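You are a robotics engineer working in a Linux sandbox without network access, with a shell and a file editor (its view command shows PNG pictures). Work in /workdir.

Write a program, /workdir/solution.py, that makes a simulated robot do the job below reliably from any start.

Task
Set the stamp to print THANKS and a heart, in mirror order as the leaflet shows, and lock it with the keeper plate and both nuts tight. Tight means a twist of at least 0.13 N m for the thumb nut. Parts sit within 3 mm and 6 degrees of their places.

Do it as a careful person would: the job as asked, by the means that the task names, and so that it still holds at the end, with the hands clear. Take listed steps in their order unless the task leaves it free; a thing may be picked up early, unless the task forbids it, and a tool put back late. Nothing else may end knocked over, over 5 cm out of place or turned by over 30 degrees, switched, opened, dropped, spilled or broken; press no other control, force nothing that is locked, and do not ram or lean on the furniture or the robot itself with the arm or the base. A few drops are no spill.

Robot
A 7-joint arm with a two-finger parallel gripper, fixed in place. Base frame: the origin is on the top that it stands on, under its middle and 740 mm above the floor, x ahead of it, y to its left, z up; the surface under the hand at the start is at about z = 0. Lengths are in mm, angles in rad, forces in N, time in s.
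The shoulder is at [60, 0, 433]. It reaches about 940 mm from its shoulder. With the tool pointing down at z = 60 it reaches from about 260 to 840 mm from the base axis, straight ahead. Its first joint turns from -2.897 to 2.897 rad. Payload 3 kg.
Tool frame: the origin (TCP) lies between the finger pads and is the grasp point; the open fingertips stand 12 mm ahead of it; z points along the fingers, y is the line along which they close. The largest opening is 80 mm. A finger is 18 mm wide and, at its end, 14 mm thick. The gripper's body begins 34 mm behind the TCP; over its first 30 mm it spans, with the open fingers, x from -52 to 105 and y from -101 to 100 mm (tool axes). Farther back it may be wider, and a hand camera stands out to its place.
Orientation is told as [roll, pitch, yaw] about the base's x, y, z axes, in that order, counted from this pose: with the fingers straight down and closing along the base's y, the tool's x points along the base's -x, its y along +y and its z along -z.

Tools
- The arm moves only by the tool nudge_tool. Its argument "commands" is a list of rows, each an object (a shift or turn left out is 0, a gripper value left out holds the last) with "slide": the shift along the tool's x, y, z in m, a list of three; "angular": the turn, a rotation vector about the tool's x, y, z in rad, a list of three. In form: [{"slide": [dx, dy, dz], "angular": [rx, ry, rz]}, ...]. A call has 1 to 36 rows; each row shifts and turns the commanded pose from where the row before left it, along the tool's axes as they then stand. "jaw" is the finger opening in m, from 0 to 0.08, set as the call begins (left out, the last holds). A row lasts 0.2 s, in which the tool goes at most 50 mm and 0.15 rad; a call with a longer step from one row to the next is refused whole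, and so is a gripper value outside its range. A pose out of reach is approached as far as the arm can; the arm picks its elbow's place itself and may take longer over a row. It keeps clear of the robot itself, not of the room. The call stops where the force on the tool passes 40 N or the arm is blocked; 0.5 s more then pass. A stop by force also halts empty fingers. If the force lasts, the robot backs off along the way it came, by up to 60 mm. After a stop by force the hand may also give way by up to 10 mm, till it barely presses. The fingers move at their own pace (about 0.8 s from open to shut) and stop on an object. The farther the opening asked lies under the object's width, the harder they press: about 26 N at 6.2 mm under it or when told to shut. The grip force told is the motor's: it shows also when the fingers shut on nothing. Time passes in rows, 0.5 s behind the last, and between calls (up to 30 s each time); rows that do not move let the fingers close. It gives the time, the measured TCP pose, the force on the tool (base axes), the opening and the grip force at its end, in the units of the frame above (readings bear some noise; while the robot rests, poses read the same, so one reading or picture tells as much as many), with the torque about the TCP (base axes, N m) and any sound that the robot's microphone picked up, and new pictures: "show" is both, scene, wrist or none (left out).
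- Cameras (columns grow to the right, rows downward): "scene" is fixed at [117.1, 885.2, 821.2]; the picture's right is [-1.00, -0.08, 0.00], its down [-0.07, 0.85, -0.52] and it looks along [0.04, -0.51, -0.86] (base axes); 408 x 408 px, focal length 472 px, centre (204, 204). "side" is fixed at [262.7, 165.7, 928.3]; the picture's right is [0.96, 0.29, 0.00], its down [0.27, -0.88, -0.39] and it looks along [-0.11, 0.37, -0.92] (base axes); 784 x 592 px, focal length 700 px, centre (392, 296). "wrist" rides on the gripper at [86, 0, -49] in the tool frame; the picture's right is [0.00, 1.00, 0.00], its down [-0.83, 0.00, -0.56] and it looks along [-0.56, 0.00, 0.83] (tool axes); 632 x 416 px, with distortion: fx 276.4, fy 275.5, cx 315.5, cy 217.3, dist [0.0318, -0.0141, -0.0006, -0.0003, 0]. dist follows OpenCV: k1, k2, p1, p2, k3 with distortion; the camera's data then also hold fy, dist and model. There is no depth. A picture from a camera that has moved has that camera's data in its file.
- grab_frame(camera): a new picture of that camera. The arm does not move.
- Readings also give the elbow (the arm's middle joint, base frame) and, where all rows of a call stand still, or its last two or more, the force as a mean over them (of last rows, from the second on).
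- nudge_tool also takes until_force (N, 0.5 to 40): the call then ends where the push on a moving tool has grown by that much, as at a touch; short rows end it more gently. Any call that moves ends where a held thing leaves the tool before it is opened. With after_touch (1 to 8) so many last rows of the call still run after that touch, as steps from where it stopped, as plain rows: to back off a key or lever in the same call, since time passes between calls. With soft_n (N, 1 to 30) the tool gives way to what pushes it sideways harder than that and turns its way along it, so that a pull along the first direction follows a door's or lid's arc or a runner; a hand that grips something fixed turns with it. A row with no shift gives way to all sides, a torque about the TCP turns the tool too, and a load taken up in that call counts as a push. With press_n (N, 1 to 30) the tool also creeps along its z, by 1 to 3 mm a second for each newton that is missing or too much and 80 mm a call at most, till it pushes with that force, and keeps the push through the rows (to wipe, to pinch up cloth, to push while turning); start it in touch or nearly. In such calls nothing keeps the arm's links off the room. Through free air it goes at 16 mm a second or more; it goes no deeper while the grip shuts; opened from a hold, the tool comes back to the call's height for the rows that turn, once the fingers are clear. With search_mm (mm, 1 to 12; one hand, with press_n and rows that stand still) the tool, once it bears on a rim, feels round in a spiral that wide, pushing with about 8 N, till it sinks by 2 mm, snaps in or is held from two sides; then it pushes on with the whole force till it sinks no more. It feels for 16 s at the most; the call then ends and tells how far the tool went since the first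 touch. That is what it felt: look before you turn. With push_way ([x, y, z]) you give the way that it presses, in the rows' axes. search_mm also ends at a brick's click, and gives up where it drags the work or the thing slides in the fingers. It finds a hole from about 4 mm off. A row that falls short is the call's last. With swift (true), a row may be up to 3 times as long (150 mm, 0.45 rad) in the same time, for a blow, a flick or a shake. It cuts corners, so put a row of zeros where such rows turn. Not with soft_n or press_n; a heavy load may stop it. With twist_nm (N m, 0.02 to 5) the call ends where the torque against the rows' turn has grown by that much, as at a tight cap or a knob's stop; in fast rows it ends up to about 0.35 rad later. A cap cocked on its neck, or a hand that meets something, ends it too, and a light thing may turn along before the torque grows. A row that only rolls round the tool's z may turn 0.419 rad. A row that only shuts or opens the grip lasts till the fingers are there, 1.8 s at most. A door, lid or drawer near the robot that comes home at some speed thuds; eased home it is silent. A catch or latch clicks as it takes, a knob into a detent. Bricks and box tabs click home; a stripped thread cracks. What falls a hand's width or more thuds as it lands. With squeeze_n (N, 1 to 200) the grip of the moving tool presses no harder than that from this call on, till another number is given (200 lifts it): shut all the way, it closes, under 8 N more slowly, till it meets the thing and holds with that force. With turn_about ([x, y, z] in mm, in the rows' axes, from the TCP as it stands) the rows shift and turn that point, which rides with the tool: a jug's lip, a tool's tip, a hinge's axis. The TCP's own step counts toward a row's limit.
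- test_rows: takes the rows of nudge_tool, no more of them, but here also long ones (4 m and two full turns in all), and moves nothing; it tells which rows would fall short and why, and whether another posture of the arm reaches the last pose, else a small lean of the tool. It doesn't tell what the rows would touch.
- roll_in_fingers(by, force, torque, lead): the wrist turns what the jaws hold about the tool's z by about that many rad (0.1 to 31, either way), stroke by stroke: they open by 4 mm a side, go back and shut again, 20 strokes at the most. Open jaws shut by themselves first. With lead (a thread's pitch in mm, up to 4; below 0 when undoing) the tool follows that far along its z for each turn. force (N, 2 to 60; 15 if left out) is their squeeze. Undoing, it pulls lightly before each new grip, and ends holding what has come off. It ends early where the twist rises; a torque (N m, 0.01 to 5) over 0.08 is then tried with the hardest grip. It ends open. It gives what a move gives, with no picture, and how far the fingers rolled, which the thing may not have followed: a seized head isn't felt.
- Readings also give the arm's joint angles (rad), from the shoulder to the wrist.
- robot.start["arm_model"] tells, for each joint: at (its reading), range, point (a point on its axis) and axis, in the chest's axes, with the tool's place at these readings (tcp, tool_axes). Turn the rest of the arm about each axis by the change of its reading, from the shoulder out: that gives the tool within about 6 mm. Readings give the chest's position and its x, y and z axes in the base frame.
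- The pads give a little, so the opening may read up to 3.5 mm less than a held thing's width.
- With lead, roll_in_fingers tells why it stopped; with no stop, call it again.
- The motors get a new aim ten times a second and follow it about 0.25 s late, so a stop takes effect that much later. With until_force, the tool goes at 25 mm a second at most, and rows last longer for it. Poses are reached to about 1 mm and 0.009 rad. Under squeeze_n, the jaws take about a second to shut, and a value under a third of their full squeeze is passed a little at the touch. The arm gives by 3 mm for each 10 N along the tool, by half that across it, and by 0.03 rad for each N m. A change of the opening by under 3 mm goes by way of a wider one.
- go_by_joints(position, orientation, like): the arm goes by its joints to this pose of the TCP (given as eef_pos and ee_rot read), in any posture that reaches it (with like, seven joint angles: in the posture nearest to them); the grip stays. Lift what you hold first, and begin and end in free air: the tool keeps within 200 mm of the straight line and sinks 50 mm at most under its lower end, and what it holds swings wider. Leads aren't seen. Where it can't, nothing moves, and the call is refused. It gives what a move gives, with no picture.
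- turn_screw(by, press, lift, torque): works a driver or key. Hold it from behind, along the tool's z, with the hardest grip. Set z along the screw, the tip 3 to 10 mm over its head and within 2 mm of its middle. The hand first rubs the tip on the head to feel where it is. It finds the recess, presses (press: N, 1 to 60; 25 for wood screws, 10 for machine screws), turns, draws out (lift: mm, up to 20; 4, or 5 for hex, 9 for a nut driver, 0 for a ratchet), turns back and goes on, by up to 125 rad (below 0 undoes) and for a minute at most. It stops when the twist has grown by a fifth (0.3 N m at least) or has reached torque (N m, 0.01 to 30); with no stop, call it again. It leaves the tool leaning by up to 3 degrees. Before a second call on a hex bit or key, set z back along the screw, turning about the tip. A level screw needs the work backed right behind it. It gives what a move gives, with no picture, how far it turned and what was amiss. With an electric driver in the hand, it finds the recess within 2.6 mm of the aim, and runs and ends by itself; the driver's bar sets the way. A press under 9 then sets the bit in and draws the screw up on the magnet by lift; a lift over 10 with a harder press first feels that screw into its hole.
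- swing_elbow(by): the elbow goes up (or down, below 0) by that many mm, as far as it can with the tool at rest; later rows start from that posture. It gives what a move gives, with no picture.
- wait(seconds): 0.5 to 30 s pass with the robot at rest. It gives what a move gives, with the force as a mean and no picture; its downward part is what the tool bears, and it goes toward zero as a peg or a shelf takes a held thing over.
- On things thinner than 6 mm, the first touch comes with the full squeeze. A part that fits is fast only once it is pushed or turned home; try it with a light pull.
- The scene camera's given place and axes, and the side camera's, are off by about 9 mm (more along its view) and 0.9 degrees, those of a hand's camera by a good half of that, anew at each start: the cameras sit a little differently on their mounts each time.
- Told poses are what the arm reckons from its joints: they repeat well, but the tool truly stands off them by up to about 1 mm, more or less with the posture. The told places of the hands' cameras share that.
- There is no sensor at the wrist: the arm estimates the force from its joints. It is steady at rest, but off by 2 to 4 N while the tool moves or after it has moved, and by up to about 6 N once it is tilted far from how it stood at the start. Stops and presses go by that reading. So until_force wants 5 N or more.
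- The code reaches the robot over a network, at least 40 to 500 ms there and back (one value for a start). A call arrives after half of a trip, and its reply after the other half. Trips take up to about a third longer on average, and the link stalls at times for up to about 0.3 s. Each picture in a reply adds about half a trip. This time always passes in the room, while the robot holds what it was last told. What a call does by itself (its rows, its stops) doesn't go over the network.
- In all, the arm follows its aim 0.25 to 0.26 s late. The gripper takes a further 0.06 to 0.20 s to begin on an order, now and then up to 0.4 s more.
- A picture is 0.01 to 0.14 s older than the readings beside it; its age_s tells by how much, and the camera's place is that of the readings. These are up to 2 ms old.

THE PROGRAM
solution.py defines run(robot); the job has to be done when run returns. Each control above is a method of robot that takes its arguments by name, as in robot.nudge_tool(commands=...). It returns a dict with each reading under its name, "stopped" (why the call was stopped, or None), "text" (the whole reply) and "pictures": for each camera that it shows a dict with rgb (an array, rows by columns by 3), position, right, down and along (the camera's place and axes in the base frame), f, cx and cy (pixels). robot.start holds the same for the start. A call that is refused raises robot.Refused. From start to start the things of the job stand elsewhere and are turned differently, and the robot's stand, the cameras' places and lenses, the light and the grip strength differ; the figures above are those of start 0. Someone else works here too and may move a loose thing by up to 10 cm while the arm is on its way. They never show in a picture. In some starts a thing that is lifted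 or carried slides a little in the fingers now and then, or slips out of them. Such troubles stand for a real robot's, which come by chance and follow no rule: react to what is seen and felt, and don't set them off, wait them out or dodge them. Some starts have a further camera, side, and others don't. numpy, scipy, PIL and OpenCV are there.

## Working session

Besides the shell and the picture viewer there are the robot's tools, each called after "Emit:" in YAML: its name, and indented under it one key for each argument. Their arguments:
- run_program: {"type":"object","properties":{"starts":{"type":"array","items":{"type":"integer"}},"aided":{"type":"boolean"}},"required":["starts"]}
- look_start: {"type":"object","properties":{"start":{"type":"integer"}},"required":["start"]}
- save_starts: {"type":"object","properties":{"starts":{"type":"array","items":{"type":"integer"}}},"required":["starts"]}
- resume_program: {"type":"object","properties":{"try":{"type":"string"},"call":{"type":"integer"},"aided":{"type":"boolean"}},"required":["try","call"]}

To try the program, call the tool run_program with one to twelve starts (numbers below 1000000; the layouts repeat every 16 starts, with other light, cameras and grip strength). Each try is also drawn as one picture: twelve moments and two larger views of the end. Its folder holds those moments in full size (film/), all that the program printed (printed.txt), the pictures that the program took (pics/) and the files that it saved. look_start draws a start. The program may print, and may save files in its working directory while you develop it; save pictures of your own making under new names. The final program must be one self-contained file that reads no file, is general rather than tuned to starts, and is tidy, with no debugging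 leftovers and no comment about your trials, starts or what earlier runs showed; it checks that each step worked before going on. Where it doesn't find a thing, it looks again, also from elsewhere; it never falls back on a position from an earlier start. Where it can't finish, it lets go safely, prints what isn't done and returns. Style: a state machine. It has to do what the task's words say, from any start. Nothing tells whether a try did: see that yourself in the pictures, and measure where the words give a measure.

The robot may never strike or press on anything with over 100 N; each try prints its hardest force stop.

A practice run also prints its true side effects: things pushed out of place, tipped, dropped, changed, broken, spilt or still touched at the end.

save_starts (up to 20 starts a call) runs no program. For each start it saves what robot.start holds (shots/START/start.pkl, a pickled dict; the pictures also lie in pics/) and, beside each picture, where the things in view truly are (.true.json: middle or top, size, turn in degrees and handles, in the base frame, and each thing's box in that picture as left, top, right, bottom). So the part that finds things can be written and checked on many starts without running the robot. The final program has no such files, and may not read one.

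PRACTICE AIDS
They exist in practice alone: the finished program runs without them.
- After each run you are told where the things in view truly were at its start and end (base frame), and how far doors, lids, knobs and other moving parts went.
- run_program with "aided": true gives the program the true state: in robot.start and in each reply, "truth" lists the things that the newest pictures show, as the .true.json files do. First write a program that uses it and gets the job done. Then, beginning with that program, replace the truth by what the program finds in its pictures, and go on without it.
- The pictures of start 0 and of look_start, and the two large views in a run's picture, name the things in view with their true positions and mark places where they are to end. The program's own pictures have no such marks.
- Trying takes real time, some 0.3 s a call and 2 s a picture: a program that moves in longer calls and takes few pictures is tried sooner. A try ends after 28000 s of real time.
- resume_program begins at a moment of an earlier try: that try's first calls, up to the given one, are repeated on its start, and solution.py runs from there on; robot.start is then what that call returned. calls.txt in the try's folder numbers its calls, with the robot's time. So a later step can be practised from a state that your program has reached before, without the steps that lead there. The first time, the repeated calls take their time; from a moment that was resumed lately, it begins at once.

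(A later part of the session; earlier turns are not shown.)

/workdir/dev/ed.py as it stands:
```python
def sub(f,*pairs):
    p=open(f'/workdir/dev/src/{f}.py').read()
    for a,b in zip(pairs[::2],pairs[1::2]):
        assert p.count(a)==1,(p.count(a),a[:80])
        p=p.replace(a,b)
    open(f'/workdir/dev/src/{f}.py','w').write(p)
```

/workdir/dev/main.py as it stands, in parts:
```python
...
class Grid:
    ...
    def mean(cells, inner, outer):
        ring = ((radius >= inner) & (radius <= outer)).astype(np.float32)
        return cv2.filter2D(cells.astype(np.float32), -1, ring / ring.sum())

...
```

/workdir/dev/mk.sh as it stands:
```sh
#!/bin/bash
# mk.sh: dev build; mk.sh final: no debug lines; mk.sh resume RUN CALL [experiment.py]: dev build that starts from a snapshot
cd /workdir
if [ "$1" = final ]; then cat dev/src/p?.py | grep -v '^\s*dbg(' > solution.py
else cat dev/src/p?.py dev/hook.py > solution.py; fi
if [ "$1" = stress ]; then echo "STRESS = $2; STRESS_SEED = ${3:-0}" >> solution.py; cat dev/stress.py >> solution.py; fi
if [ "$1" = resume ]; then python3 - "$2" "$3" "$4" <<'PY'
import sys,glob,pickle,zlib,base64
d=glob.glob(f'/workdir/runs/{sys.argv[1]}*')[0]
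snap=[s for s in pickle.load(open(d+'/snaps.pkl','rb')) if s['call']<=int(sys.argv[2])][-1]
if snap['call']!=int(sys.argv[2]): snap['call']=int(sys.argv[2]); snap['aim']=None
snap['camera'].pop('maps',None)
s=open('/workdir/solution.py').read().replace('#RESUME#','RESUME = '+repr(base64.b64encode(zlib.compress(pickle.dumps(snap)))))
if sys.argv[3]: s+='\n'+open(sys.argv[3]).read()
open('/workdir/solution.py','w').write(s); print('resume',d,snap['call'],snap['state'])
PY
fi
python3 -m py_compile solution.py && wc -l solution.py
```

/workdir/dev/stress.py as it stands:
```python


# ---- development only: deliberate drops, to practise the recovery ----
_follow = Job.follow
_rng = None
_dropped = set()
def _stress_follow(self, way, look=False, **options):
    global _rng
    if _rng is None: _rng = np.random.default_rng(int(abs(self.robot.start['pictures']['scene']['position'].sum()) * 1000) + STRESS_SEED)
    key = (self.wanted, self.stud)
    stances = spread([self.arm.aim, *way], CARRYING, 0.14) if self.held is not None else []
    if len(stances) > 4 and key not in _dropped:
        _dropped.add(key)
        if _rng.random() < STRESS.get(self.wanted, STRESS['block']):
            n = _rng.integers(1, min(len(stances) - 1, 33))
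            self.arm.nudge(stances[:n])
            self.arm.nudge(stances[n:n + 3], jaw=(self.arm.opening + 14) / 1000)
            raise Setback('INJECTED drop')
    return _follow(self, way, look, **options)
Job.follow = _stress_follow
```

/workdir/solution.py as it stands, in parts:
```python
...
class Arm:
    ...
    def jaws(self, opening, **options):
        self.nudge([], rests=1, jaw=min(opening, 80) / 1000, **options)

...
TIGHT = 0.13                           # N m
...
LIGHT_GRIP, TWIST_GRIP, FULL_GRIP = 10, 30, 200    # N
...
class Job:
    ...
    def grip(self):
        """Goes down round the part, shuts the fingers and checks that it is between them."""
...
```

Emit:
run_program:
  starts: [1008,2001,3010,4003,5012,6005,7014,8007]

```text
start 1008: the program ran to its end; ended at 840 s after 569 calls; force stops 0; side effects: none; picture: runs/034_start1008/film.png
truly, at the start (base frame, mm): stamp frame middle [55.0, 495.0, 14.0], turned 43.0 degrees; letter t block middle [-93.0, 341.0, 13.0], turned 156.0 degrees; letter h block middle [274.0, 478.0, 13.0], turned 168.0 degrees; letter a block middle [-121.0, 439.0, 13.0], turned 164.0 degrees; letter n block middle [357.0, 388.0, 13.0], turned -107.0 degrees; letter k block middle [-59.0, 397.0, 13.0], turned -144.0 degrees; letter s block middle [190.0, 709.0, 13.0], turned 139.0 degrees; heart block middle [-78.0, 479.0, 13.0], turned -110.0 degrees; keeper plate middle [77.0, 392.0, 15.0], turned 44.0 degrees; thumb nut middle [-31.0, 513.0, 6.0], turned -39.0 degrees; thumb nut middle [329.0, 608.0, 6.0], turned -148.0 degrees; leaflet middle [-104.0, 669.0, 133.0], turned 42.0 degrees; plate rest middle [77.0, 392.0, 6.0], turned 44.0 degrees; tall diamond tile middle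 [-240.0, 296.0, 11.0], turned 50.0 degrees; low diamond tile middle [-183.0, 240.0, 7.0], turned 38.0 degrees; tall diamond tile middle [-127.0, 183.0, 11.0], turned 47.0 degrees
truly, at the end (base frame, mm): stamp frame middle [57.0, 493.0, 14.0], turned 43.0 degrees; letter t block middle [97.0, 531.0, 21.0], turned 43.0 degrees; letter h block middle [84.0, 519.0, 21.0], turned 43.0 degrees; letter a block middle [71.0, 506.0, 21.0], turned 43.0 degrees; letter n block middle [58.0, 494.0, 21.0], turned -137.0 degrees; letter k block middle [45.0, 482.0, 21.0], turned 43.0 degrees; letter s block middle [31.0, 469.0, 21.0], turned 43.0 degrees; heart block middle [17.0, 456.0, 21.0], turned 43.0 degrees; keeper plate middle [57.0, 494.0, 16.0], turned 43.0 degrees; thumb nut middle [131.0, 561.0, 24.0], turned -52.0 degrees; thumb nut middle [-16.0, 425.0, 24.0], turned -161.0 degrees; plate rest middle [76.0, 393.0, 6.0], turned 44.0 degrees; leaflet middle [-104.0, 669.0, 133.0], turned 42.0 degrees; low diamond tile middle [-183.0, 240.0, 7.0], turned 38.0 degrees; tall diamond tile middle [-240.0, 296.0, 11.0], turned 50.0 degrees; tall diamond tile middle [-127.0, 183.0, 11.0], turned 47.0 degrees
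Setback in SET_BLOCK: the part is not in the fingers as it was
Setback in PUT_ASIDE: stopped in row 15: the held thing left the tool; the commanded pose is now the measured one
Setback in SET_PLATE: stopped in row 6: the held thing left the tool; the commanded pose is now the measured one
Twist on the first nut: about 0.27 N m
Twist on the second nut: about 0.30 N m
The stamp is set and locked.

start 2001: the program ran to its end; ended at 710 s after 472 calls; force stops 0; side effects: none; picture: runs/034_start2001/film.png
truly, at the start (base frame, mm): stamp frame middle [347.0, 314.0, 14.0], turned -1.0 degrees; letter t block middle [55.0, 478.0, 13.0], turned -177.0 degrees; letter h block middle [305.0, 102.0, 13.0], turned -112.0 degrees; letter a block middle [163.0, 390.0, 13.0], turned 40.0 degrees; letter n block middle [443.0, 68.0, 13.0], turned 151.0 degrees; letter k block middle [338.0, 386.0, 13.0], turned -47.0 degrees; letter s block middle [579.0, 266.0, 13.0], turned -158.0 degrees; heart block middle [255.0, 396.0, 13.0], turned 113.0 degrees; keeper plate middle [343.0, 217.0, 15.0], turned 3.0 degrees; thumb nut middle [146.0, 297.0, 6.0], turned 129.0 degrees; thumb nut middle [503.0, 345.0, 6.0], turned 102.0 degrees; plate rest middle [343.0, 217.0, 6.0], turned 3.0 degrees
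truly, at the end (base frame, mm): stamp frame middle [348.0, 312.0, 14.0], turned -1.0 degrees; letter t block middle [403.0, 311.0, 21.0], turned -1.0 degrees; letter h block middle [385.0, 311.0, 21.0], turned 179.0 degrees; letter a block middle [367.0, 311.0, 21.0], turned -1.0 degrees; letter n block middle [349.0, 311.0, 21.0], turned -1.0 degrees; letter k block middle [331.0, 312.0, 21.0], turned -1.0 degrees; letter s block middle [313.0, 312.0, 21.0], turned -1.0 degrees; heart block middle [294.0, 312.0, 21.0], turned -1.0 degrees; keeper plate middle [348.0, 311.0, 16.0], turned -1.0 degrees; thumb nut middle [248.0, 313.0, 24.0], turned 104.0 degrees; thumb nut middle [448.0, 310.0, 24.0], turned 79.0 degrees; plate rest middle [343.0, 217.0, 6.0], turned 3.0 degrees; leaflet middle [364.0, 546.0, 133.0], turned 2.0 degrees; low diamond tile middle [-10.0, 299.0, 7.0], turned -7.0 degrees; tall diamond tile middle [-10.0, 379.0, 11.0], turned 5.0 degrees; tall diamond tile middle [-10.0, 219.0, 11.0], turned 2.0 degrees
Twist on the first nut: about 0.25 N m
Twist on the second nut: about 0.34 N m
The stamp is set and locked.

start 3010: the program ran to its end; ended at 865 s after 500 calls; force stops 0; side effects: none; picture: runs/034_start3010/film.png
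truly, at the start (base frame, mm): stamp frame middle [158.0, 600.0, 14.0], turned -131.0 degrees; letter t block middle [241.0, 556.0, 13.0], turned -173.0 degrees; letter h block middle [310.0, 734.0, 13.0], turned -26.0 degrees; letter a block middle [41.0, 433.0, 13.0], turned -29.0 degrees; letter n block middle [459.0, 638.0, 13.0], turned 47.0 degrees; letter k block middle [-49.0, 389.0, 13.0], turned 9.0 degrees; letter s block middle [244.0, 802.0, 13.0], turned -143.0 degrees; heart block middle [-178.0, 432.0, 13.0], turned 4.0 degrees; keeper plate middle [297.0, 470.0, 15.0], turned 28.0 degrees; thumb nut middle [183.0, 314.0, 6.0], turned 31.0 degrees; thumb nut middle [294.0, 610.0, 6.0], turned 128.0 degrees; plate rest middle [297.0, 470.0, 6.0], turned 28.0 degrees
truly, at the end (base frame, mm): stamp frame middle [158.0, 600.0, 14.0], turned -131.0 degrees; letter t block middle [194.0, 642.0, 21.0], turned 49.0 degrees; letter h block middle [182.0, 628.0, 21.0], turned 49.0 degrees; letter a block middle [171.0, 614.0, 21.0], turned 49.0 degrees; letter n block middle [159.0, 601.0, 21.0], turned 49.0 degrees; letter k block middle [147.0, 587.0, 21.0], turned 49.0 degrees; letter s block middle [135.0, 574.0, 21.0], turned -131.0 degrees; heart block middle [123.0, 560.0, 21.0], turned 49.0 degrees; keeper plate middle [159.0, 600.0, 16.0], turned 49.0 degrees; thumb nut middle [93.0, 524.0, 24.0], turned 25.0 degrees; thumb nut middle [223.0, 676.0, 24.0], turned 92.0 degrees; leaflet middle [-24.0, 683.0, 133.0], turned 52.0 degrees; plate rest middle [297.0, 470.0, 6.0], turned 28.0 degrees; tall diamond tile middle [-134.0, 332.0, 11.0], turned 50.0 degrees; low diamond tile middle [-77.0, 275.0, 7.0], turned 38.0 degrees; tall diamond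 tile middle [-21.0, 218.0, 11.0], turned 47.0 degrees
Twist on the first nut: about 0.13 N m
Twist on the second nut: about 0.31 N m
The stamp is set and locked.

start 4003: the program ran to its end; ended at 781 s after 497 calls; force stops 0; side effects: none; picture: runs/034_start4003/film.png
truly, at the start (base frame, mm): stamp frame middle [143.0, 507.0, 14.0], turned 42.0 degrees; letter t block middle [41.0, 533.0, 13.0], turned -180.0 degrees; letter h block middle [391.0, 646.0, 13.0], turned -44.0 degrees; letter a block middle [91.0, 578.0, 13.0], turned 70.0 degrees; letter n block middle [313.0, 340.0, 13.0], turned 70.0 degrees; letter k block middle [-62.0, 420.0, 13.0], turned 164.0 degrees; letter s block middle [247.0, 681.0, 13.0], turned -140.0 degrees; heart block middle [-24.0, 463.0, 13.0], turned 39.0 degrees; keeper plate middle [263.0, 486.0, 15.0], turned 39.0 degrees; thumb nut middle [340.0, 406.0, 6.0], turned 139.0 degrees; thumb nut middle [129.0, 632.0, 6.0], turned 128.0 degrees; plate rest middle [263.0, 486.0, 6.0], turned 39.0 degrees
truly, at the end (base frame, mm): stamp frame middle [143.0, 508.0, 14.0], turned 41.0 degrees; letter t block middle [185.0, 544.0, 21.0], turned 41.0 degrees; letter h block middle [171.0, 532.0, 21.0], turned -139.0 degrees; letter a block middle [157.0, 521.0, 21.0], turned 41.0 degrees; letter n block middle [143.0, 509.0, 21.0], turned 41.0 degrees; letter k block middle [130.0, 497.0, 21.0], turned 41.0 degrees; letter s block middle [116.0, 485.0, 21.0], turned 41.0 degrees; heart block middle [102.0, 473.0, 21.0], turned 41.0 degrees; keeper plate middle [142.0, 508.0, 16.0], turned 41.0 degrees; thumb nut middle [68.0, 443.0, 24.0], turned 127.0 degrees; thumb nut middle [219.0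, 573.0, 24.0], turned 118.0 degrees; plate rest middle [263.0, 485.0, 6.0], turned 39.0 degrees; leaflet middle [-6.0, 709.0, 133.0], turned 52.0 degrees; low diamond tile middle [-77.0, 275.0, 7.0], turned 38.0 degrees; tall diamond tile middle [-134.0, 332.0, 11.0], turned 50.0 degrees; tall diamond tile middle [-21.0, 218.0, 11.0], turned 47.0 degrees
Twist on the first nut: about 0.19 N m
Twist on the second nut: about 0.23 N m
The stamp is set and locked.

start 5012: the program ran to its end; ended at 976 s after 601 calls; force stops 0; side effects: none; picture: runs/034_start5012/film.png
truly, at the start (base frame, mm): stamp frame middle [32.0, 437.0, 14.0], turned 46.0 degrees; letter t block middle [-325.0, 448.0, 13.0], turned -48.0 degrees; letter h block middle [194.0, 573.0, 13.0], turned 34.0 degrees; letter a block middle [-83.0, 440.0, 13.0], turned 18.0 degrees; letter n block middle [252.0, 517.0, 13.0], turned 23.0 degrees; letter k block middle [-108.0, 259.0, 13.0], turned 15.0 degrees; letter s block middle [121.0, 563.0, 13.0], turned -119.0 degrees; heart block middle [33.0, 535.0, 13.0], turned -166.0 degrees; keeper plate middle [119.0, 367.0, 15.0], turned 46.0 degrees; thumb nut middle [-159.0, 334.0, 6.0], turned 20.0 degrees; thumb nut middle [254.0, 417.0, 6.0], turned -65.0 degrees; leaflet middle [-85.0, 665.0, 133.0], turned 49.0 degrees; tall diamond tile middle [-275.0, 261.0, 11.0], turned 50.0 degrees; low diamond tile middle [-219.0, 204.0, 7.0], turned 38.0 degrees; low diamond tile middle [-346.0, 190.0, 7.0], turned 48.0 degrees; tall diamond tile middle [-162.0, 148.0, 11.0], turned 47.0 degrees
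truly, at the end (base frame, mm): stamp frame middle [33.0, 436.0, 14.0], turned 46.0 degrees; letter t block middle [71.0, 476.0, 21.0], turned 46.0 degrees; letter h block middle [59.0, 463.0, 21.0], turned 46.0 degrees; letter a block middle [46.0, 450.0, 21.0], turned 46.0 degrees; letter n block middle [34.0, 437.0, 21.0], turned 46.0 degrees; letter k block middle [21.0, 424.0, 21.0], turned 46.0 degrees; letter s block middle [9.0, 411.0, 21.0], turned -134.0 degrees; heart block middle [-5.0, 397.0, 21.0], turned 46.0 degrees; keeper plate middle [33.0, 436.0, 16.0], turned 46.0 degrees; thumb nut middle [103.0, 508.0, 24.0], turned 12.0 degrees; thumb nut middle [-36.0, 364.0, 24.0], turned -105.0 degrees; plate rest middle [119.0, 367.0, 6.0], turned 46.0 degrees; leaflet middle [-85.0, 665.0, 133.0], turned 49.0 degrees; low diamond tile middle [-219.0, 204.0, 7.0], turned 38.0 degrees; tall diamond tile middle [-162.0, 148.0, 11.0], turned 47.0 degrees; tall diamond tile middle [-275.0, 261.0, 11.0], turned 50.0 degrees
Twist on the first nut: about 0.18 N m
Twist on the second nut: about 0.18 N m
The stamp is set and locked.

start 6005: the program ran to its end; ended at 743 s after 492 calls; force stops 0; side effects: none; picture: runs/034_start6005/film.png
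truly, at the start (base frame, mm): stamp frame middle [46.0, 396.0, 14.0], turned 40.0 degrees; letter t block middle [-37.0, 253.0, 13.0], turned 125.0 degrees; letter h block middle [84.0, 559.0, 13.0], turned 173.0 degrees; letter a block middle [32.0, 502.0, 13.0], turned 128.0 degrees; letter n block middle [142.0, 576.0, 13.0], turned 42.0 degrees; letter k block middle [203.0, 235.0, 13.0], turned -129.0 degrees; letter s block middle [315.0, 370.0, 13.0], turned 165.0 degrees; heart block middle [-18.0, 448.0, 13.0], turned -23.0 degrees; keeper plate middle [165.0, 344.0, 15.0], turned 43.0 degrees; thumb nut middle [-92.0, 277.0, 6.0], turned 74.0 degrees; thumb nut middle [215.0, 503.0, 6.0], turned -5.0 degrees; plate rest middle [165.0, 344.0, 6.0], turned 43.0 degrees
truly, at the end (base frame, mm): stamp frame middle [50.0, 396.0, 14.0], turned 40.0 degrees; letter t block middle [91.0, 432.0, 21.0], turned 40.0 degrees; letter h block middle [78.0, 420.0, 21.0], turned 40.0 degrees; letter a block middle [64.0, 408.0, 21.0], turned 40.0 degrees; letter n block middle [50.0, 397.0, 21.0], turned -140.0 degrees; letter k block middle [37.0, 385.0, 21.0], turned 40.0 degrees; letter s block middle [23.0, 373.0, 21.0], turned 40.0 degrees; heart block middle [9.0, 361.0, 21.0], turned 40.0 degrees; keeper plate middle [49.0, 396.0, 16.0], turned 40.0 degrees; thumb nut middle [-26.0, 331.0, 24.0], turned -75.0 degrees; thumb nut middle [126.0, 461.0, 24.0], turned -18.0 degrees; plate rest middle [165.0, 345.0, 6.0], turned 43.0 degrees; leaflet middle [-120.0, 587.0, 133.0], turned 44.0 degrees; low diamond tile middle [-183.0, 169.0, 7.0], turned 38.0 degrees; tall diamond tile middle [-240.0, 226.0, 11.0], turned 50.0 degrees; low diamond tile middle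 [-254.0, 98.0, 7.0], turned 41.0 degrees
Twist on the first nut: about 0.34 N m
Twist on the second nut: about 0.26 N m
The stamp is set and locked.

start 7014: the program ran to its end; ended at 704 s after 481 calls; force stops 0; side effects: none; picture: runs/034_start7014/film.png
truly, at the start (base frame, mm): stamp frame middle [57.0, 458.0, 14.0], turned 45.0 degrees; letter t block middle [-158.0, 398.0, 13.0], turned 99.0 degrees; letter h block middle [222.0, 343.0, 13.0], turned 30.0 degrees; letter a block middle [-44.0, 515.0, 13.0], turned 155.0 degrees; letter n block middle [330.0, 586.0, 13.0], turned 2.0 degrees; letter k block middle [-80.0, 335.0, 13.0], turned 58.0 degrees; letter s block middle [120.0, 626.0, 13.0], turned -179.0 degrees; heart block middle [-110.0, 475.0, 13.0], turned 102.0 degrees; keeper plate middle [132.0, 420.0, 15.0], turned 45.0 degrees; thumb nut middle [7.0, 541.0, 6.0], turned -58.0 degrees; thumb nut middle [199.0, 587.0, 6.0], turned 75.0 degrees; leaflet middle [-122.0, 684.0, 133.0], turned 46.0 degrees; tall diamond tile middle [-240.0, 296.0, 11.0], turned 50.0 degrees; plate rest middle [132.0, 420.0, 6.0], turned 45.0 degrees; low diamond tile middle [-183.0, 240.0, 7.0], turned 38.0 degrees
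truly, at the end (base frame, mm): stamp frame middle [59.0, 457.0, 14.0], turned 46.0 degrees; letter t block middle [98.0, 497.0, 21.0], turned 46.0 degrees; letter h block middle [85.0, 484.0, 21.0], turned 46.0 degrees; letter a block middle [72.0, 471.0, 21.0], turned 45.0 degrees; letter n block middle [60.0, 458.0, 21.0], turned 46.0 degrees; letter k block middle [47.0, 445.0, 21.0], turned 45.0 degrees; letter s block middle [34.0, 432.0, 21.0], turned -135.0 degrees; heart block middle [21.0, 418.0, 21.0], turned 45.0 degrees; keeper plate middle [60.0, 458.0, 16.0], turned 46.0 degrees; thumb nut middle [129.0, 529.0, 24.0], turned -63.0 degrees; thumb nut middle [-11.0, 386.0, 24.0], turned 65.0 degrees; plate rest middle [132.0, 419.0, 6.0], turned 45.0 degrees; leaflet middle [-122.0, 684.0, 133.0], turned 46.0 degrees; low diamond tile middle [-183.0, 240.0, 7.0], turned 38.0 degrees; tall diamond tile middle [-127.0, 183.0, 11.0], turned 47.0 degrees; tall diamond tile middle [-240.0, 296.0, 11.0], turned 50.0 degrees
Twist on the first nut: about 0.22 N m
Twist on the second nut: about 0.28 N m
The stamp is set and locked.

start 8007: the program ran to its end; ended at 802 s after 502 calls; force stops 0; side effects: none; picture: runs/034_start8007/film.png
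truly, at the start (base frame, mm): stamp frame middle [107.0, 461.0, 14.0], turned 48.0 degrees; letter t block middle [-32.0, 365.0, 13.0], turned 96.0 degrees; letter h block middle [238.0, 661.0, 13.0], turned -145.0 degrees; letter a block middle [72.0, 539.0, 13.0], turned -39.0 degrees; letter n block middle [251.0, 501.0, 13.0], turned -158.0 degrees; letter k block middle [-118.0, 401.0, 13.0], turned -119.0 degrees; letter s block middle [306.0, 353.0, 13.0], turned -81.0 degrees; heart block middle [-117.0, 295.0, 13.0], turned 151.0 degrees; keeper plate middle [87.0, 309.0, 15.0], turned 46.0 degrees; thumb nut middle [118.0, 611.0, 6.0], turned 161.0 degrees; thumb nut middle [216.0, 619.0, 6.0], turned -131.0 degrees; plate rest middle [87.0, 309.0, 6.0], turned 46.0 degrees; leaflet middle [-22.0, 674.0, 133.0], turned 41.0 degrees
truly, at the end (base frame, mm): stamp frame middle [109.0, 463.0, 14.0], turned 47.0 degrees; letter t block middle [146.0, 504.0, 21.0], turned 47.0 degrees; letter h block middle [134.0, 491.0, 21.0], turned -133.0 degrees; letter a block middle [122.0, 477.0, 21.0], turned 47.0 degrees; letter n block middle [109.0, 464.0, 21.0], turned -133.0 degrees; letter k block middle [97.0, 451.0, 21.0], turned 47.0 degrees; letter s block middle [85.0, 438.0, 21.0], turned -133.0 degrees; heart block middle [73.0, 424.0, 21.0], turned 47.0 degrees; keeper plate middle [109.0, 464.0, 16.0], turned 47.0 degrees; thumb nut middle [177.0, 537.0, 24.0], turned 106.0 degrees; thumb nut middle [41.0, 390.0, 24.0], turned -135.0 degrees; plate rest middle [87.0, 309.0, 6.0], turned 46.0 degrees; leaflet middle [-22.0, 674.0, 133.0], turned 41.0 degrees; low diamond tile middle [-148.0, 204.0, 7.0], turned 38.0 degrees; tall diamond tile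 middle [-91.0, 148.0, 11.0], turned 47.0 degrees; tall diamond tile middle [-204.0, 261.0, 11.0], turned 50.0 degrees
Twist on the first nut: about 0.31 N m
Twist on the second nut: about 0.27 N m
The stamp is set and locked.
```

```bash
cd /workdir/dev; python3 - <<'E'
import glob,pickle,re,numpy as np
rows=[]
for d in sorted(glob.glob('/workdir/runs/03[0-3]_*')+glob.glob('/workdir/runs/02[89]_*')):
    try: log=pickle.load(open(d+'/log.pkl','rb'))
    except Exception: continue
    full=max(r['grip_force'] for n,kw,r in log if isinstance(r,dict) and 'grip_force' in r)
    i=0
    while i<len(log):
        n,kw,r=log[i]
        if kw.get('squeeze_n')==30:
            j=i+1
            while 'jaw' not in log[j][1]: j+=1
            seq=[log[k][2] for k in range(i,j)]
            w=np.array([s['grip_width'] for s in seq]); t=np.array([s['wrist_torque'][2] for s in seq]); g=np.array([s['grip_force'] for s in seq])
            k=i-1; idle=[]
            while len(idle)<10 and k>i-30:
                c=log[k][1].get('commands',[])
                if log[k][0]=='nudge_tool' and len(c)==1 and abs(c[0].get('angular',[0,0,0])[2]-0.1)<0.02: idle.append(log[k][2]['wrist_torque'][2])
                k-=1
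            t=t-np.mean(idle)
            b=[c for c in range(3,len(w)) if w[c]>w[c-1]+.2 and w[c-1]<w[max(c-4,0):c+1].min()+.2]
            if b: rows.append((full,np.median(g),np.mean(t[b]),len(b),np.mean(t[1:]),np.std(idle),np.median(g)*np.diff(w).max()/100,t[b]))
            i=j
        i+=1
A=np.array([r[:7] for r in rows]); print(len(A))
for lo,hi in ((0,24),(24,27),(27,30),(30,34),(34,38),(38,99)):
    m=(A[:,0]>=lo)&(A[:,0]<hi)
    if m.any():
        allb=np.concatenate([r[7] for r,k in zip(rows,m) if k])
        print(lo,hi,m.sum(),'grip',A[m,1].mean().round(1),'bite mean',allb.mean().round(3),'sd',allb.std().round(3),'stroke means: min',A[m,2].min().round(2),'all-steps mean',A[m,4].mean().round(3),'idle sd',A[m,5].mean().round(3),'wedge',A[m,6].mean().round(2),A[m,6].min().round(2))
print(np.sort(A[:,2]).round(2))
E
```

```text
88
0 24 15 grip 21.4 bite mean 0.193 sd 0.096 stroke means: min 0.07 all-steps mean 0.072 idle sd 0.063 wedge 0.13 0.1
24 27 10 grip 25.2 bite mean 0.269 sd 0.117 stroke means: min 0.16 all-steps mean 0.109 idle sd 0.074 wedge 0.15 0.1
27 30 14 grip 28.3 bite mean 0.278 sd 0.099 stroke means: min 0.17 all-steps mean 0.113 idle sd 0.065 wedge 0.18 0.11
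30 34 10 grip 30.8 bite mean 0.299 sd 0.084 stroke means: min 0.18 all-steps mean 0.138 idle sd 0.073 wedge 0.19 0.12
34 38 14 grip 28.4 bite mean 0.264 sd 0.08 stroke means: min 0.17 all-steps mean 0.108 idle sd 0.067 wedge 0.15 0.11
38 99 25 grip 26.6 bite mean 0.216 sd 0.108 stroke means: min 0.06 all-steps mean 0.084 idle sd 0.07 wedge 0.14 0.11
[0.06 0.07 0.08 0.11 0.12 0.13 0.13 0.14 0.15 0.16 0.16 0.17 0.17 0.18
 0.18 0.18 0.18 0.18 0.18 0.19 0.19 0.19 0.19 0.2  0.2  0.2  0.2  0.21
 0.21 0.22 0.22 0.22 0.22 0.22 0.22 0.22 0.23 0.23 0.23 0.23 0.23 0.24
 0.24 0.25 0.25 0.25 0.25 0.25 0.25 0.26 0.26 0.26 0.26 0.27 0.27 0.27
 0.27 0.28 0.28 0.28 0.29 0.29 0.29 0.3  0.3  0.3  0.3  0.3  0.31 0.31
 0.31 0.31 0.32 0.32 0.32 0.33 0.33 0.34 0.35 0.35 0.35 0.36 0.36 0.36
 0.37 0.41 0.43 0.46]
```

```bash
cd /workdir/dev; python3 - <<'E'
from ed import sub
sub('p4', "TIGHT = 0.13                           # N m\n", "TIGHT, SURELY_TIGHT = 0.13, 0.16       # N m\n",
 "        self.arm.jaws(0, squeeze_n=TWIST_GRIP)\n", "        self.arm.jaws(0, squeeze_n=TWIST_GRIP + len(self.bites))\n",
 "(twist > TIGHT + 0.025 or self.arm.aim[5] < low + 0.95)", "(twist > SURELY_TIGHT or self.arm.aim[5] < low + 0.95)",
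 "        if twist < TIGHT and len(self.bites) < 12:\n", "        if twist < SURELY_TIGHT and len(self.bites) < 12:\n",
 """        The arm reads it only roughly, but it is at least what that wedging takes.\"\"\"""",
 """        The arm reads it only roughly, but it is at least what that wedging takes. While it is not
        surely enough, another stroke follows in a harder grip.\"\"\"""")
E
cd ..; dev/mk.sh final; diff dev/final_v1.py solution.py; cp solution.py dev/final_v2.py; md5sum solution.py
```

```text
2211 solution.py
1288c1288
< TIGHT = 0.13                           # N m
---
> TIGHT, SURELY_TIGHT = 0.13, 0.16       # N m
2133c2133,2134
<         The arm reads it only roughly, but it is at least what that wedging takes."""
---
>         The arm reads it only roughly, but it is at least what that wedging takes. While it is not
>         surely enough, another stroke follows in a harder grip."""
2138c2139
<         self.arm.jaws(0, squeeze_n=TWIST_GRIP)
---
>         self.arm.jaws(0, squeeze_n=TWIST_GRIP + len(self.bites))
2150c2151
<                     or (biting and (twist > TIGHT + 0.025 or self.arm.aim[5] < low + 0.95)):
---
>                     or (biting and (twist > SURELY_TIGHT or self.arm.aim[5] < low + 0.95)):
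2156c2157
<         if twist < TIGHT and len(self.bites) < 12:
---
>         if twist < SURELY_TIGHT and len(self.bites) < 12:
171352545d33a048cff9ae9e2c4b1dca  solution.py
```

Emit:
run_program:
  starts: [9000,10009,11002,12011,13004,14013,15006,16015]

```text
start 9000: the program ran to its end; ended at 870 s after 572 calls; force stops 0; side effects: none; picture: runs/035_start9000/film.png
truly, at the start (base frame, mm): stamp frame middle [612.0, 248.0, 14.0], turned -6.0 degrees; letter t block middle [430.0, 338.0, 13.0], turned 90.0 degrees; letter h block middle [698.0, 31.0, 13.0], turned 109.0 degrees; letter a block middle [299.0, 401.0, 13.0], turned -107.0 degrees; letter n block middle [732.0, 95.0, 13.0], turned 44.0 degrees; letter k block middle [641.0, 336.0, 13.0], turned -108.0 degrees; letter s block middle [809.0, 295.0, 13.0], turned 6.0 degrees; heart block middle [516.0, 357.0, 13.0], turned 107.0 degrees; keeper plate middle [571.0, 136.0, 15.0], turned 4.0 degrees; thumb nut middle [372.0, 198.0, 6.0], turned -18.0 degrees; thumb nut middle [855.0, 254.0, 6.0], turned -32.0 degrees; tall diamond tile middle [240.0, 329.0, 11.0], turned 5.0 degrees; low diamond tile middle [240.0, 249.0, 7.0], turned -7.0 degrees; leaflet middle [626.0, 493.0, 133.0], turned 2.0 degrees; tall diamond tile middle [240.0, 169.0, 11.0], turned 2.0 degrees; low diamond tile middle [140.0, 329.0, 7.0], turned 3.0 degrees
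truly, at the end (base frame, mm): stamp frame middle [613.0, 248.0, 14.0], turned -6.0 degrees; letter t block middle [667.0, 243.0, 21.0], turned -7.0 degrees; letter h block middle [649.0, 245.0, 21.0], turned -7.0 degrees; letter a block middle [631.0, 246.0, 21.0], turned -7.0 degrees; letter n block middle [614.0, 249.0, 21.0], turned -6.0 degrees; letter k block middle [596.0, 251.0, 21.0], turned -6.0 degrees; letter s block middle [578.0, 253.0, 21.0], turned 174.0 degrees; heart block middle [559.0, 255.0, 21.0], turned -6.0 degrees; keeper plate middle [613.0, 249.0, 16.0], turned -7.0 degrees; thumb nut middle [513.0, 259.0, 24.0], turned -28.0 degrees; thumb nut middle [712.0, 238.0, 24.0], turned -112.0 degrees; plate rest middle [571.0, 137.0, 6.0], turned 4.0 degrees; leaflet middle [626.0, 493.0, 133.0], turned 2.0 degrees; low diamond tile middle [240.0, 249.0, 7.0], turned -7.0 degrees; tall diamond tile middle [240.0, 169.0, 11.0], turned 2.0 degrees; tall diamond tile middle [240.0, 329.0, 11.0], turned 5.0 degrees
Setback in SET_BLOCK: stopped in row 9: the held thing left the tool; the commanded pose is now the measured one
Twist on the first nut: about 0.29 N m
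Twist on the second nut: about 0.25 N m
The stamp is set and locked.

start 10009: the program ran to its end; ended at 853 s after 563 calls; force stops 0; side effects: none; picture: runs/035_start10009/film.png
truly, at the start (base frame, mm): stamp frame middle [305.0, -310.0, 14.0], turned -88.0 degrees; letter t block middle [352.0, -109.0, 13.0], turned -157.0 degrees; letter h block middle [400.0, -267.0, 13.0], turned 148.0 degrees; letter a block middle [394.0, -165.0, 13.0], turned -130.0 degrees; letter n block middle [224.0, -472.0, 13.0], turned -142.0 degrees; letter k block middle [445.0, 14.0, 13.0], turned 101.0 degrees; letter s block middle [74.0, -325.0, 13.0], turned -26.0 degrees; heart block middle [378.0, -446.0, 13.0], turned -53.0 degrees; keeper plate middle [198.0, -280.0, 15.0], turned -80.0 degrees; thumb nut middle [96.0, -239.0, 6.0], turned -87.0 degrees; thumb nut middle [379.0, -573.0, 6.0], turned -161.0 degrees; leaflet middle [533.0, -332.0, 133.0], turned -90.0 degrees; plate rest middle [198.0, -280.0, 6.0], turned -80.0 degrees
truly, at the end (base frame, mm): stamp frame middle [303.0, -313.0, 14.0], turned -89.0 degrees; letter t block middle [305.0, -368.0, 21.0], turned -89.0 degrees; letter h block middle [305.0, -350.0, 21.0], turned 91.0 degrees; letter a block middle [304.0, -332.0, 21.0], turned -89.0 degrees; letter n block middle [304.0, -314.0, 21.0], turned -89.0 degrees; letter k block middle [303.0, -296.0, 21.0], turned -89.0 degrees; letter s block middle [303.0, -278.0, 21.0], turned 91.0 degrees; heart block middle [302.0, -258.0, 21.0], turned -89.0 degrees; keeper plate middle [304.0, -313.0, 16.0], turned -88.0 degrees; thumb nut middle [306.0, -413.0, 24.0], turned -87.0 degrees; thumb nut middle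 [301.0, -213.0, 24.0], turned -179.0 degrees; plate rest middle [198.0, -280.0, 6.0], turned -80.0 degrees; leaflet middle [533.0, -332.0, 133.0], turned -90.0 degrees; low diamond tile middle [299.0, 60.0, 7.0], turned -97.0 degrees; tall diamond tile middle [379.0, 60.0, 11.0], turned -85.0 degrees; tall diamond tile middle [219.0, 60.0, 11.0], turned -88.0 degrees
Twist on the first nut: about 0.21 N m
Twist on the second nut: about 0.17 N m
The stamp is set and locked.

start 11002: the program ran to its end; ended at 841 s after 513 calls; force stops 0; side effects: none; picture: runs/035_start11002/film.png
truly, at the start (base frame, mm): stamp frame middle [507.0, 265.0, 14.0], turned -5.0 degrees; letter t block middle [294.0, 367.0, 13.0], turned 177.0 degrees; letter h block middle [734.0, 171.0, 13.0], turned 153.0 degrees; letter a block middle [317.0, 212.0, 13.0], turned 15.0 degrees; letter n block middle [709.0, 103.0, 13.0], turned 29.0 degrees; letter k block middle [478.0, 378.0, 13.0], turned 110.0 degrees; letter s block middle [618.0, 378.0, 13.0], turned -137.0 degrees; heart block middle [426.0, 353.0, 13.0], turned 125.0 degrees; keeper plate middle [465.0, 108.0, 15.0], turned -22.0 degrees; thumb nut middle [309.0, 87.0, 6.0], turned -8.0 degrees; thumb nut middle [621.0, 161.0, 6.0], turned 171.0 degrees; plate rest middle [465.0, 108.0, 6.0], turned -22.0 degrees
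truly, at the end (base frame, mm): stamp frame middle [504.0, 262.0, 14.0], turned -7.0 degrees; letter t block middle [558.0, 256.0, 21.0], turned -7.0 degrees; letter h block middle [541.0, 258.0, 21.0], turned -7.0 degrees; letter a block middle [523.0, 261.0, 21.0], turned -7.0 degrees; letter n block middle [505.0, 263.0, 21.0], turned -7.0 degrees; letter k block middle [487.0, 265.0, 21.0], turned -7.0 degrees; letter s block middle [469.0, 267.0, 21.0], turned 173.0 degrees; heart block middle [450.0, 269.0, 21.0], turned -7.0 degrees; keeper plate middle [504.0, 263.0, 16.0], turned -7.0 degrees; thumb nut middle [405.0, 274.0, 24.0], turned -14.0 degrees; thumb nut middle [603.0, 250.0, 24.0], turned 163.0 degrees; plate rest middle [465.0, 108.0, 6.0], turned -22.0 degrees; leaflet middle [469.0, 526.0, 133.0], turned -1.0 degrees; low diamond tile middle [140.0, 249.0, 7.0], turned -7.0 degrees; tall diamond tile middle [140.0, 329.0, 11.0], turned 5.0 degrees; tall diamond tile middle [140.0, 169.0, 11.0], turned 2.0 degrees
Twist on the first nut: about 0.29 N m
Twist on the second nut: about 0.32 N m
The stamp is set and locked.

start 12011: the program ran to its end; ended at 715 s after 485 calls; force stops 0; side effects: none; picture: runs/035_start12011/film.png
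truly, at the start (base frame, mm): stamp frame middle [549.0, 304.0, 14.0], turned -5.0 degrees; letter t block middle [451.0, 406.0, 13.0], turned -64.0 degrees; letter h block middle [763.0, 226.0, 13.0], turned -68.0 degrees; letter a block middle [505.0, 381.0, 13.0], turned -71.0 degrees; letter n block middle [820.0, 291.0, 13.0], turned 45.0 degrees; letter k block middle [388.0, 310.0, 13.0], turned -37.0 degrees; letter s block middle [685.0, 28.0, 13.0], turned 51.0 degrees; heart block middle [276.0, 357.0, 13.0], turned 95.0 degrees; keeper plate middle [550.0, 187.0, 15.0], turned -4.0 degrees; thumb nut middle [349.0, 190.0, 6.0], turned -1.0 degrees; thumb nut middle [721.0, 345.0, 6.0], turned -130.0 degrees; tall diamond tile middle [190.0, 379.0, 11.0], turned 5.0 degrees; low diamond tile middle [190.0, 299.0, 7.0], turned -7.0 degrees; low diamond tile middle [90.0, 379.0, 7.0], turned 3.0 degrees; low diamond tile middle [90.0, 299.0, 7.0], turned -4.0 degrees; tall diamond tile middle [190.0, 219.0, 11.0], turned 2.0 degrees
truly, at the end (base frame, mm): stamp frame middle [549.0, 302.0, 14.0], turned -5.0 degrees; letter t block middle [603.0, 298.0, 21.0], turned -5.0 degrees; letter h block middle [585.0, 300.0, 21.0], turned 175.0 degrees; letter a block middle [567.0, 301.0, 21.0], turned -5.0 degrees; letter n block middle [549.0, 302.0, 21.0], turned 175.0 degrees; letter k block middle [532.0, 304.0, 21.0], turned -5.0 degrees; letter s block middle [514.0, 305.0, 21.0], turned -5.0 degrees; heart block middle [494.0, 307.0, 21.0], turned -5.0 degrees; keeper plate middle [548.0, 303.0, 16.0], turned -5.0 degrees; thumb nut middle [648.0, 294.0, 24.0], turned -3.0 degrees; thumb nut middle [449.0, 311.0, 24.0], turned -136.0 degrees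; plate rest middle [550.0, 187.0, 6.0], turned -4.0 degrees; leaflet middle [571.0, 563.0, 133.0], turned -1.0 degrees; low diamond tile middle [190.0, 299.0, 7.0], turned -7.0 degrees; tall diamond tile middle [190.0, 379.0, 11.0], turned 5.0 degrees; tall diamond tile middle [190.0, 219.0, 11.0], turned 2.0 degrees
Twist on the first nut: about 0.34 N m
Twist on the second nut: about 0.22 N m
The stamp is set and locked.

start 13004: the program ran to its end; ended at 717 s after 440 calls; force stops 0; side effects: none; picture: runs/035_start13004/film.png
truly, at the start (base frame, mm): stamp frame middle [217.0, 573.0, 14.0], turned 50.0 degrees; letter t block middle [111.0, 610.0, 13.0], turned -15.0 degrees; letter h block middle [558.0, 578.0, 13.0], turned 103.0 degrees; letter a block middle [39.0, 502.0, 13.0], turned 99.0 degrees; letter n block middle [435.0, 659.0, 13.0], turned -17.0 degrees; letter k block middle [66.0, 403.0, 13.0], turned 37.0 degrees; letter s block middle [370.0, 489.0, 13.0], turned -82.0 degrees; heart block middle [304.0, 725.0, 13.0], turned 76.0 degrees; keeper plate middle [309.0, 531.0, 15.0], turned 47.0 degrees; thumb nut middle [199.0, 379.0, 6.0], turned 39.0 degrees; thumb nut middle [487.0, 471.0, 6.0], turned -20.0 degrees; plate rest middle [309.0, 531.0, 6.0], turned 47.0 degrees; tall diamond tile middle [50.0, 289.0, 11.0], turned 47.0 degrees; low diamond tile middle [-6.0, 346.0, 7.0], turned 38.0 degrees
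truly, at the end (base frame, mm): stamp frame middle [218.0, 572.0, 14.0], turned 49.0 degrees; letter t block middle [253.0, 614.0, 21.0], turned 49.0 degrees; letter h block middle [242.0, 600.0, 21.0], turned -131.0 degrees; letter a block middle [230.0, 586.0, 21.0], turned 49.0 degrees; letter n block middle [218.0, 573.0, 21.0], turned -131.0 degrees; letter k block middle [206.0, 559.0, 21.0], turned 49.0 degrees; letter s block middle [195.0, 545.0, 21.0], turned -131.0 degrees; heart block middle [183.0, 531.0, 21.0], turned 49.0 degrees; keeper plate middle [218.0, 571.0, 16.0], turned 49.0 degrees; thumb nut middle [153.0, 496.0, 24.0], turned 4.0 degrees; thumb nut middle [283.0, 648.0, 24.0], turned -25.0 degrees; plate rest middle [309.0, 531.0, 6.0], turned 47.0 degrees; leaflet middle [48.0, 776.0, 133.0], turned 45.0 degrees; low diamond tile middle [-6.0, 346.0, 7.0], turned 38.0 degrees; tall diamond tile middle [50.0, 289.0, 11.0], turned 47.0 degrees; tall diamond tile middle [-63.0, 402.0, 11.0], turned 50.0 degrees
Twist on the first nut: about 0.20 N m
Twist on the second nut: about 0.32 N m
The stamp is set and locked.

start 14013: the program ran to its end; ended at 822 s after 483 calls; force stops 0; side effects: none; picture: runs/035_start14013/film.png
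truly, at the start (base frame, mm): stamp frame middle [506.0, 245.0, 14.0], turned 5.0 degrees; letter t block middle [355.0, 368.0, 13.0], turned 129.0 degrees; letter h block middle [700.0, 309.0, 13.0], turned -146.0 degrees; letter a block middle [444.0, 75.0, 13.0], turned 31.0 degrees; letter n block middle [791.0, 169.0, 13.0], turned 40.0 degrees; letter k block middle [518.0, 344.0, 13.0], turned -123.0 degrees; letter s block middle [614.0, 361.0, 13.0], turned 98.0 degrees; heart block middle [347.0, 289.0, 13.0], turned 78.0 degrees; keeper plate middle [490.0, 154.0, 15.0], turned 0.0 degrees; thumb nut middle [340.0, 240.0, 6.0], turned -133.0 degrees; thumb nut middle [681.0, 158.0, 6.0], turned -42.0 degrees; plate rest middle [490.0, 154.0, 6.0], turned 0.0 degrees
truly, at the end (base frame, mm): stamp frame middle [507.0, 244.0, 14.0], turned 4.0 degrees; letter t block middle [561.0, 248.0, 21.0], turned 4.0 degrees; letter h block middle [544.0, 246.0, 21.0], turned 4.0 degrees; letter a block middle [526.0, 245.0, 21.0], turned 4.0 degrees; letter n block middle [508.0, 244.0, 21.0], turned -176.0 degrees; letter k block middle [490.0, 243.0, 21.0], turned 4.0 degrees; letter s block middle [472.0, 242.0, 21.0], turned 4.0 degrees; heart block middle [453.0, 241.0, 21.0], turned 4.0 degrees; keeper plate middle [507.0, 244.0, 16.0], turned 4.0 degrees; thumb nut middle [407.0, 237.0, 24.0], turned -148.0 degrees; thumb nut middle [607.0, 250.0, 24.0], turned -62.0 degrees; plate rest middle [490.0, 153.0, 6.0], turned 0.0 degrees; leaflet middle [436.0, 521.0, 133.0], turned 2.0 degrees; tall diamond tile middle [140.0, 169.0, 11.0], turned 2.0 degrees
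Twist on the first nut: about 0.25 N m
Twist on the second nut: about 0.33 N m
The stamp is set and locked.

start 15006: the program ran to its end; ended at 778 s after 488 calls; force stops 0; side effects: none; picture: runs/035_start15006/film.png
truly, at the start (base frame, mm): stamp frame middle [574.0, 249.0, 14.0], turned 5.0 degrees; letter t block middle [402.0, 267.0, 13.0], turned -155.0 degrees; letter h block middle [765.0, 193.0, 13.0], turned 61.0 degrees; letter a block middle [768.0, 135.0, 13.0], turned -125.0 degrees; letter n block middle [720.0, 97.0, 13.0], turned -161.0 degrees; letter k block middle [440.0, 348.0, 13.0], turned -114.0 degrees; letter s block middle [708.0, 155.0, 13.0], turned -167.0 degrees; heart block middle [344.0, 350.0, 13.0], turned 156.0 degrees; keeper plate middle [560.0, 116.0, 15.0], turned 2.0 degrees; thumb nut middle [357.0, 242.0, 6.0], turned -169.0 degrees; thumb nut middle [659.0, 325.0, 6.0], turned -122.0 degrees; plate rest middle [560.0, 116.0, 6.0], turned 2.0 degrees; tall diamond tile middle [240.0, 169.0, 11.0], turned 2.0 degrees
truly, at the end (base frame, mm): stamp frame middle [574.0, 248.0, 14.0], turned 4.0 degrees; letter t block middle [629.0, 252.0, 21.0], turned 4.0 degrees; letter h block middle [611.0, 251.0, 21.0], turned 4.0 degrees; letter a block middle [593.0, 249.0, 21.0], turned 4.0 degrees; letter n block middle [575.0, 248.0, 21.0], turned -176.0 degrees; letter k block middle [557.0, 247.0, 21.0], turned 4.0 degrees; letter s block middle [540.0, 246.0, 21.0], turned -176.0 degrees; heart block middle [521.0, 245.0, 21.0], turned 4.0 degrees; keeper plate middle [574.0, 249.0, 16.0], turned 4.0 degrees; thumb nut middle [475.0, 242.0, 24.0], turned 166.0 degrees; thumb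 nut middle [674.0, 255.0, 24.0], turned 179.0 degrees; plate rest middle [560.0, 116.0, 6.0], turned 1.0 degrees; leaflet middle [585.0, 495.0, 133.0], turned 1.0 degrees; low diamond tile middle [240.0, 249.0, 7.0], turned -7.0 degrees; tall diamond tile middle [240.0, 329.0, 11.0], turned 5.0 degrees; tall diamond tile middle [240.0, 169.0, 11.0], turned 2.0 degrees
Twist on the first nut: about 0.21 N m
Twist on the second nut: about 0.26 N m
The stamp is set and locked.

start 16015: the program ran to its end; ended at 939 s after 559 calls; force stops 0; side effects: none; picture: runs/035_start16015/film.png
truly, at the start (base frame, mm): stamp frame middle [415.0, -314.0, 14.0], turned 111.0 degrees; letter t block middle [278.0, 91.0, 13.0], turned 127.0 degrees; letter h block middle [266.0, -97.0, 13.0], turned 71.0 degrees; letter a block middle [412.0, 86.0, 13.0], turned -84.0 degrees; letter n block middle [383.0, 47.0, 13.0], turned 48.0 degrees; letter k block middle [447.0, 47.0, 13.0], turned -125.0 degrees; letter s block middle [612.0, -44.0, 13.0], turned -76.0 degrees; heart block middle [507.0, 85.0, 13.0], turned 46.0 degrees; keeper plate middle [324.0, -37.0, 15.0], turned -44.0 degrees; thumb nut middle [477.0, -84.0, 6.0], turned -114.0 degrees; thumb nut middle [439.0, -45.0, 6.0], turned -65.0 degrees
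truly, at the end (base frame, mm): stamp frame middle [410.0, -315.0, 14.0], turned 110.0 degrees; letter t block middle [429.0, -367.0, 21.0], turned -70.0 degrees; letter h block middle [423.0, -350.0, 21.0], turned 110.0 degrees; letter a block middle [417.0, -333.0, 21.0], turned -70.0 degrees; letter n block middle [411.0, -316.0, 21.0], turned -70.0 degrees; letter k block middle [405.0, -299.0, 21.0], turned -70.0 degrees; letter s block middle [399.0, -282.0, 21.0], turned 110.0 degrees; heart block middle [392.0, -263.0, 21.0], turned -71.0 degrees; keeper plate middle [411.0, -315.0, 16.0], turned -71.0 degrees; thumb nut middle [444.0, -409.0, 24.0], turned -121.0 degrees; thumb nut middle [377.0, -221.0, 24.0], turned -69.0 degrees; plate rest middle [324.0, -37.0, 6.0], turned -44.0 degrees
Twist on the first nut: about 0.25 N m
Twist on the second nut: about 0.17 N m
The stamp is set and locked.
```

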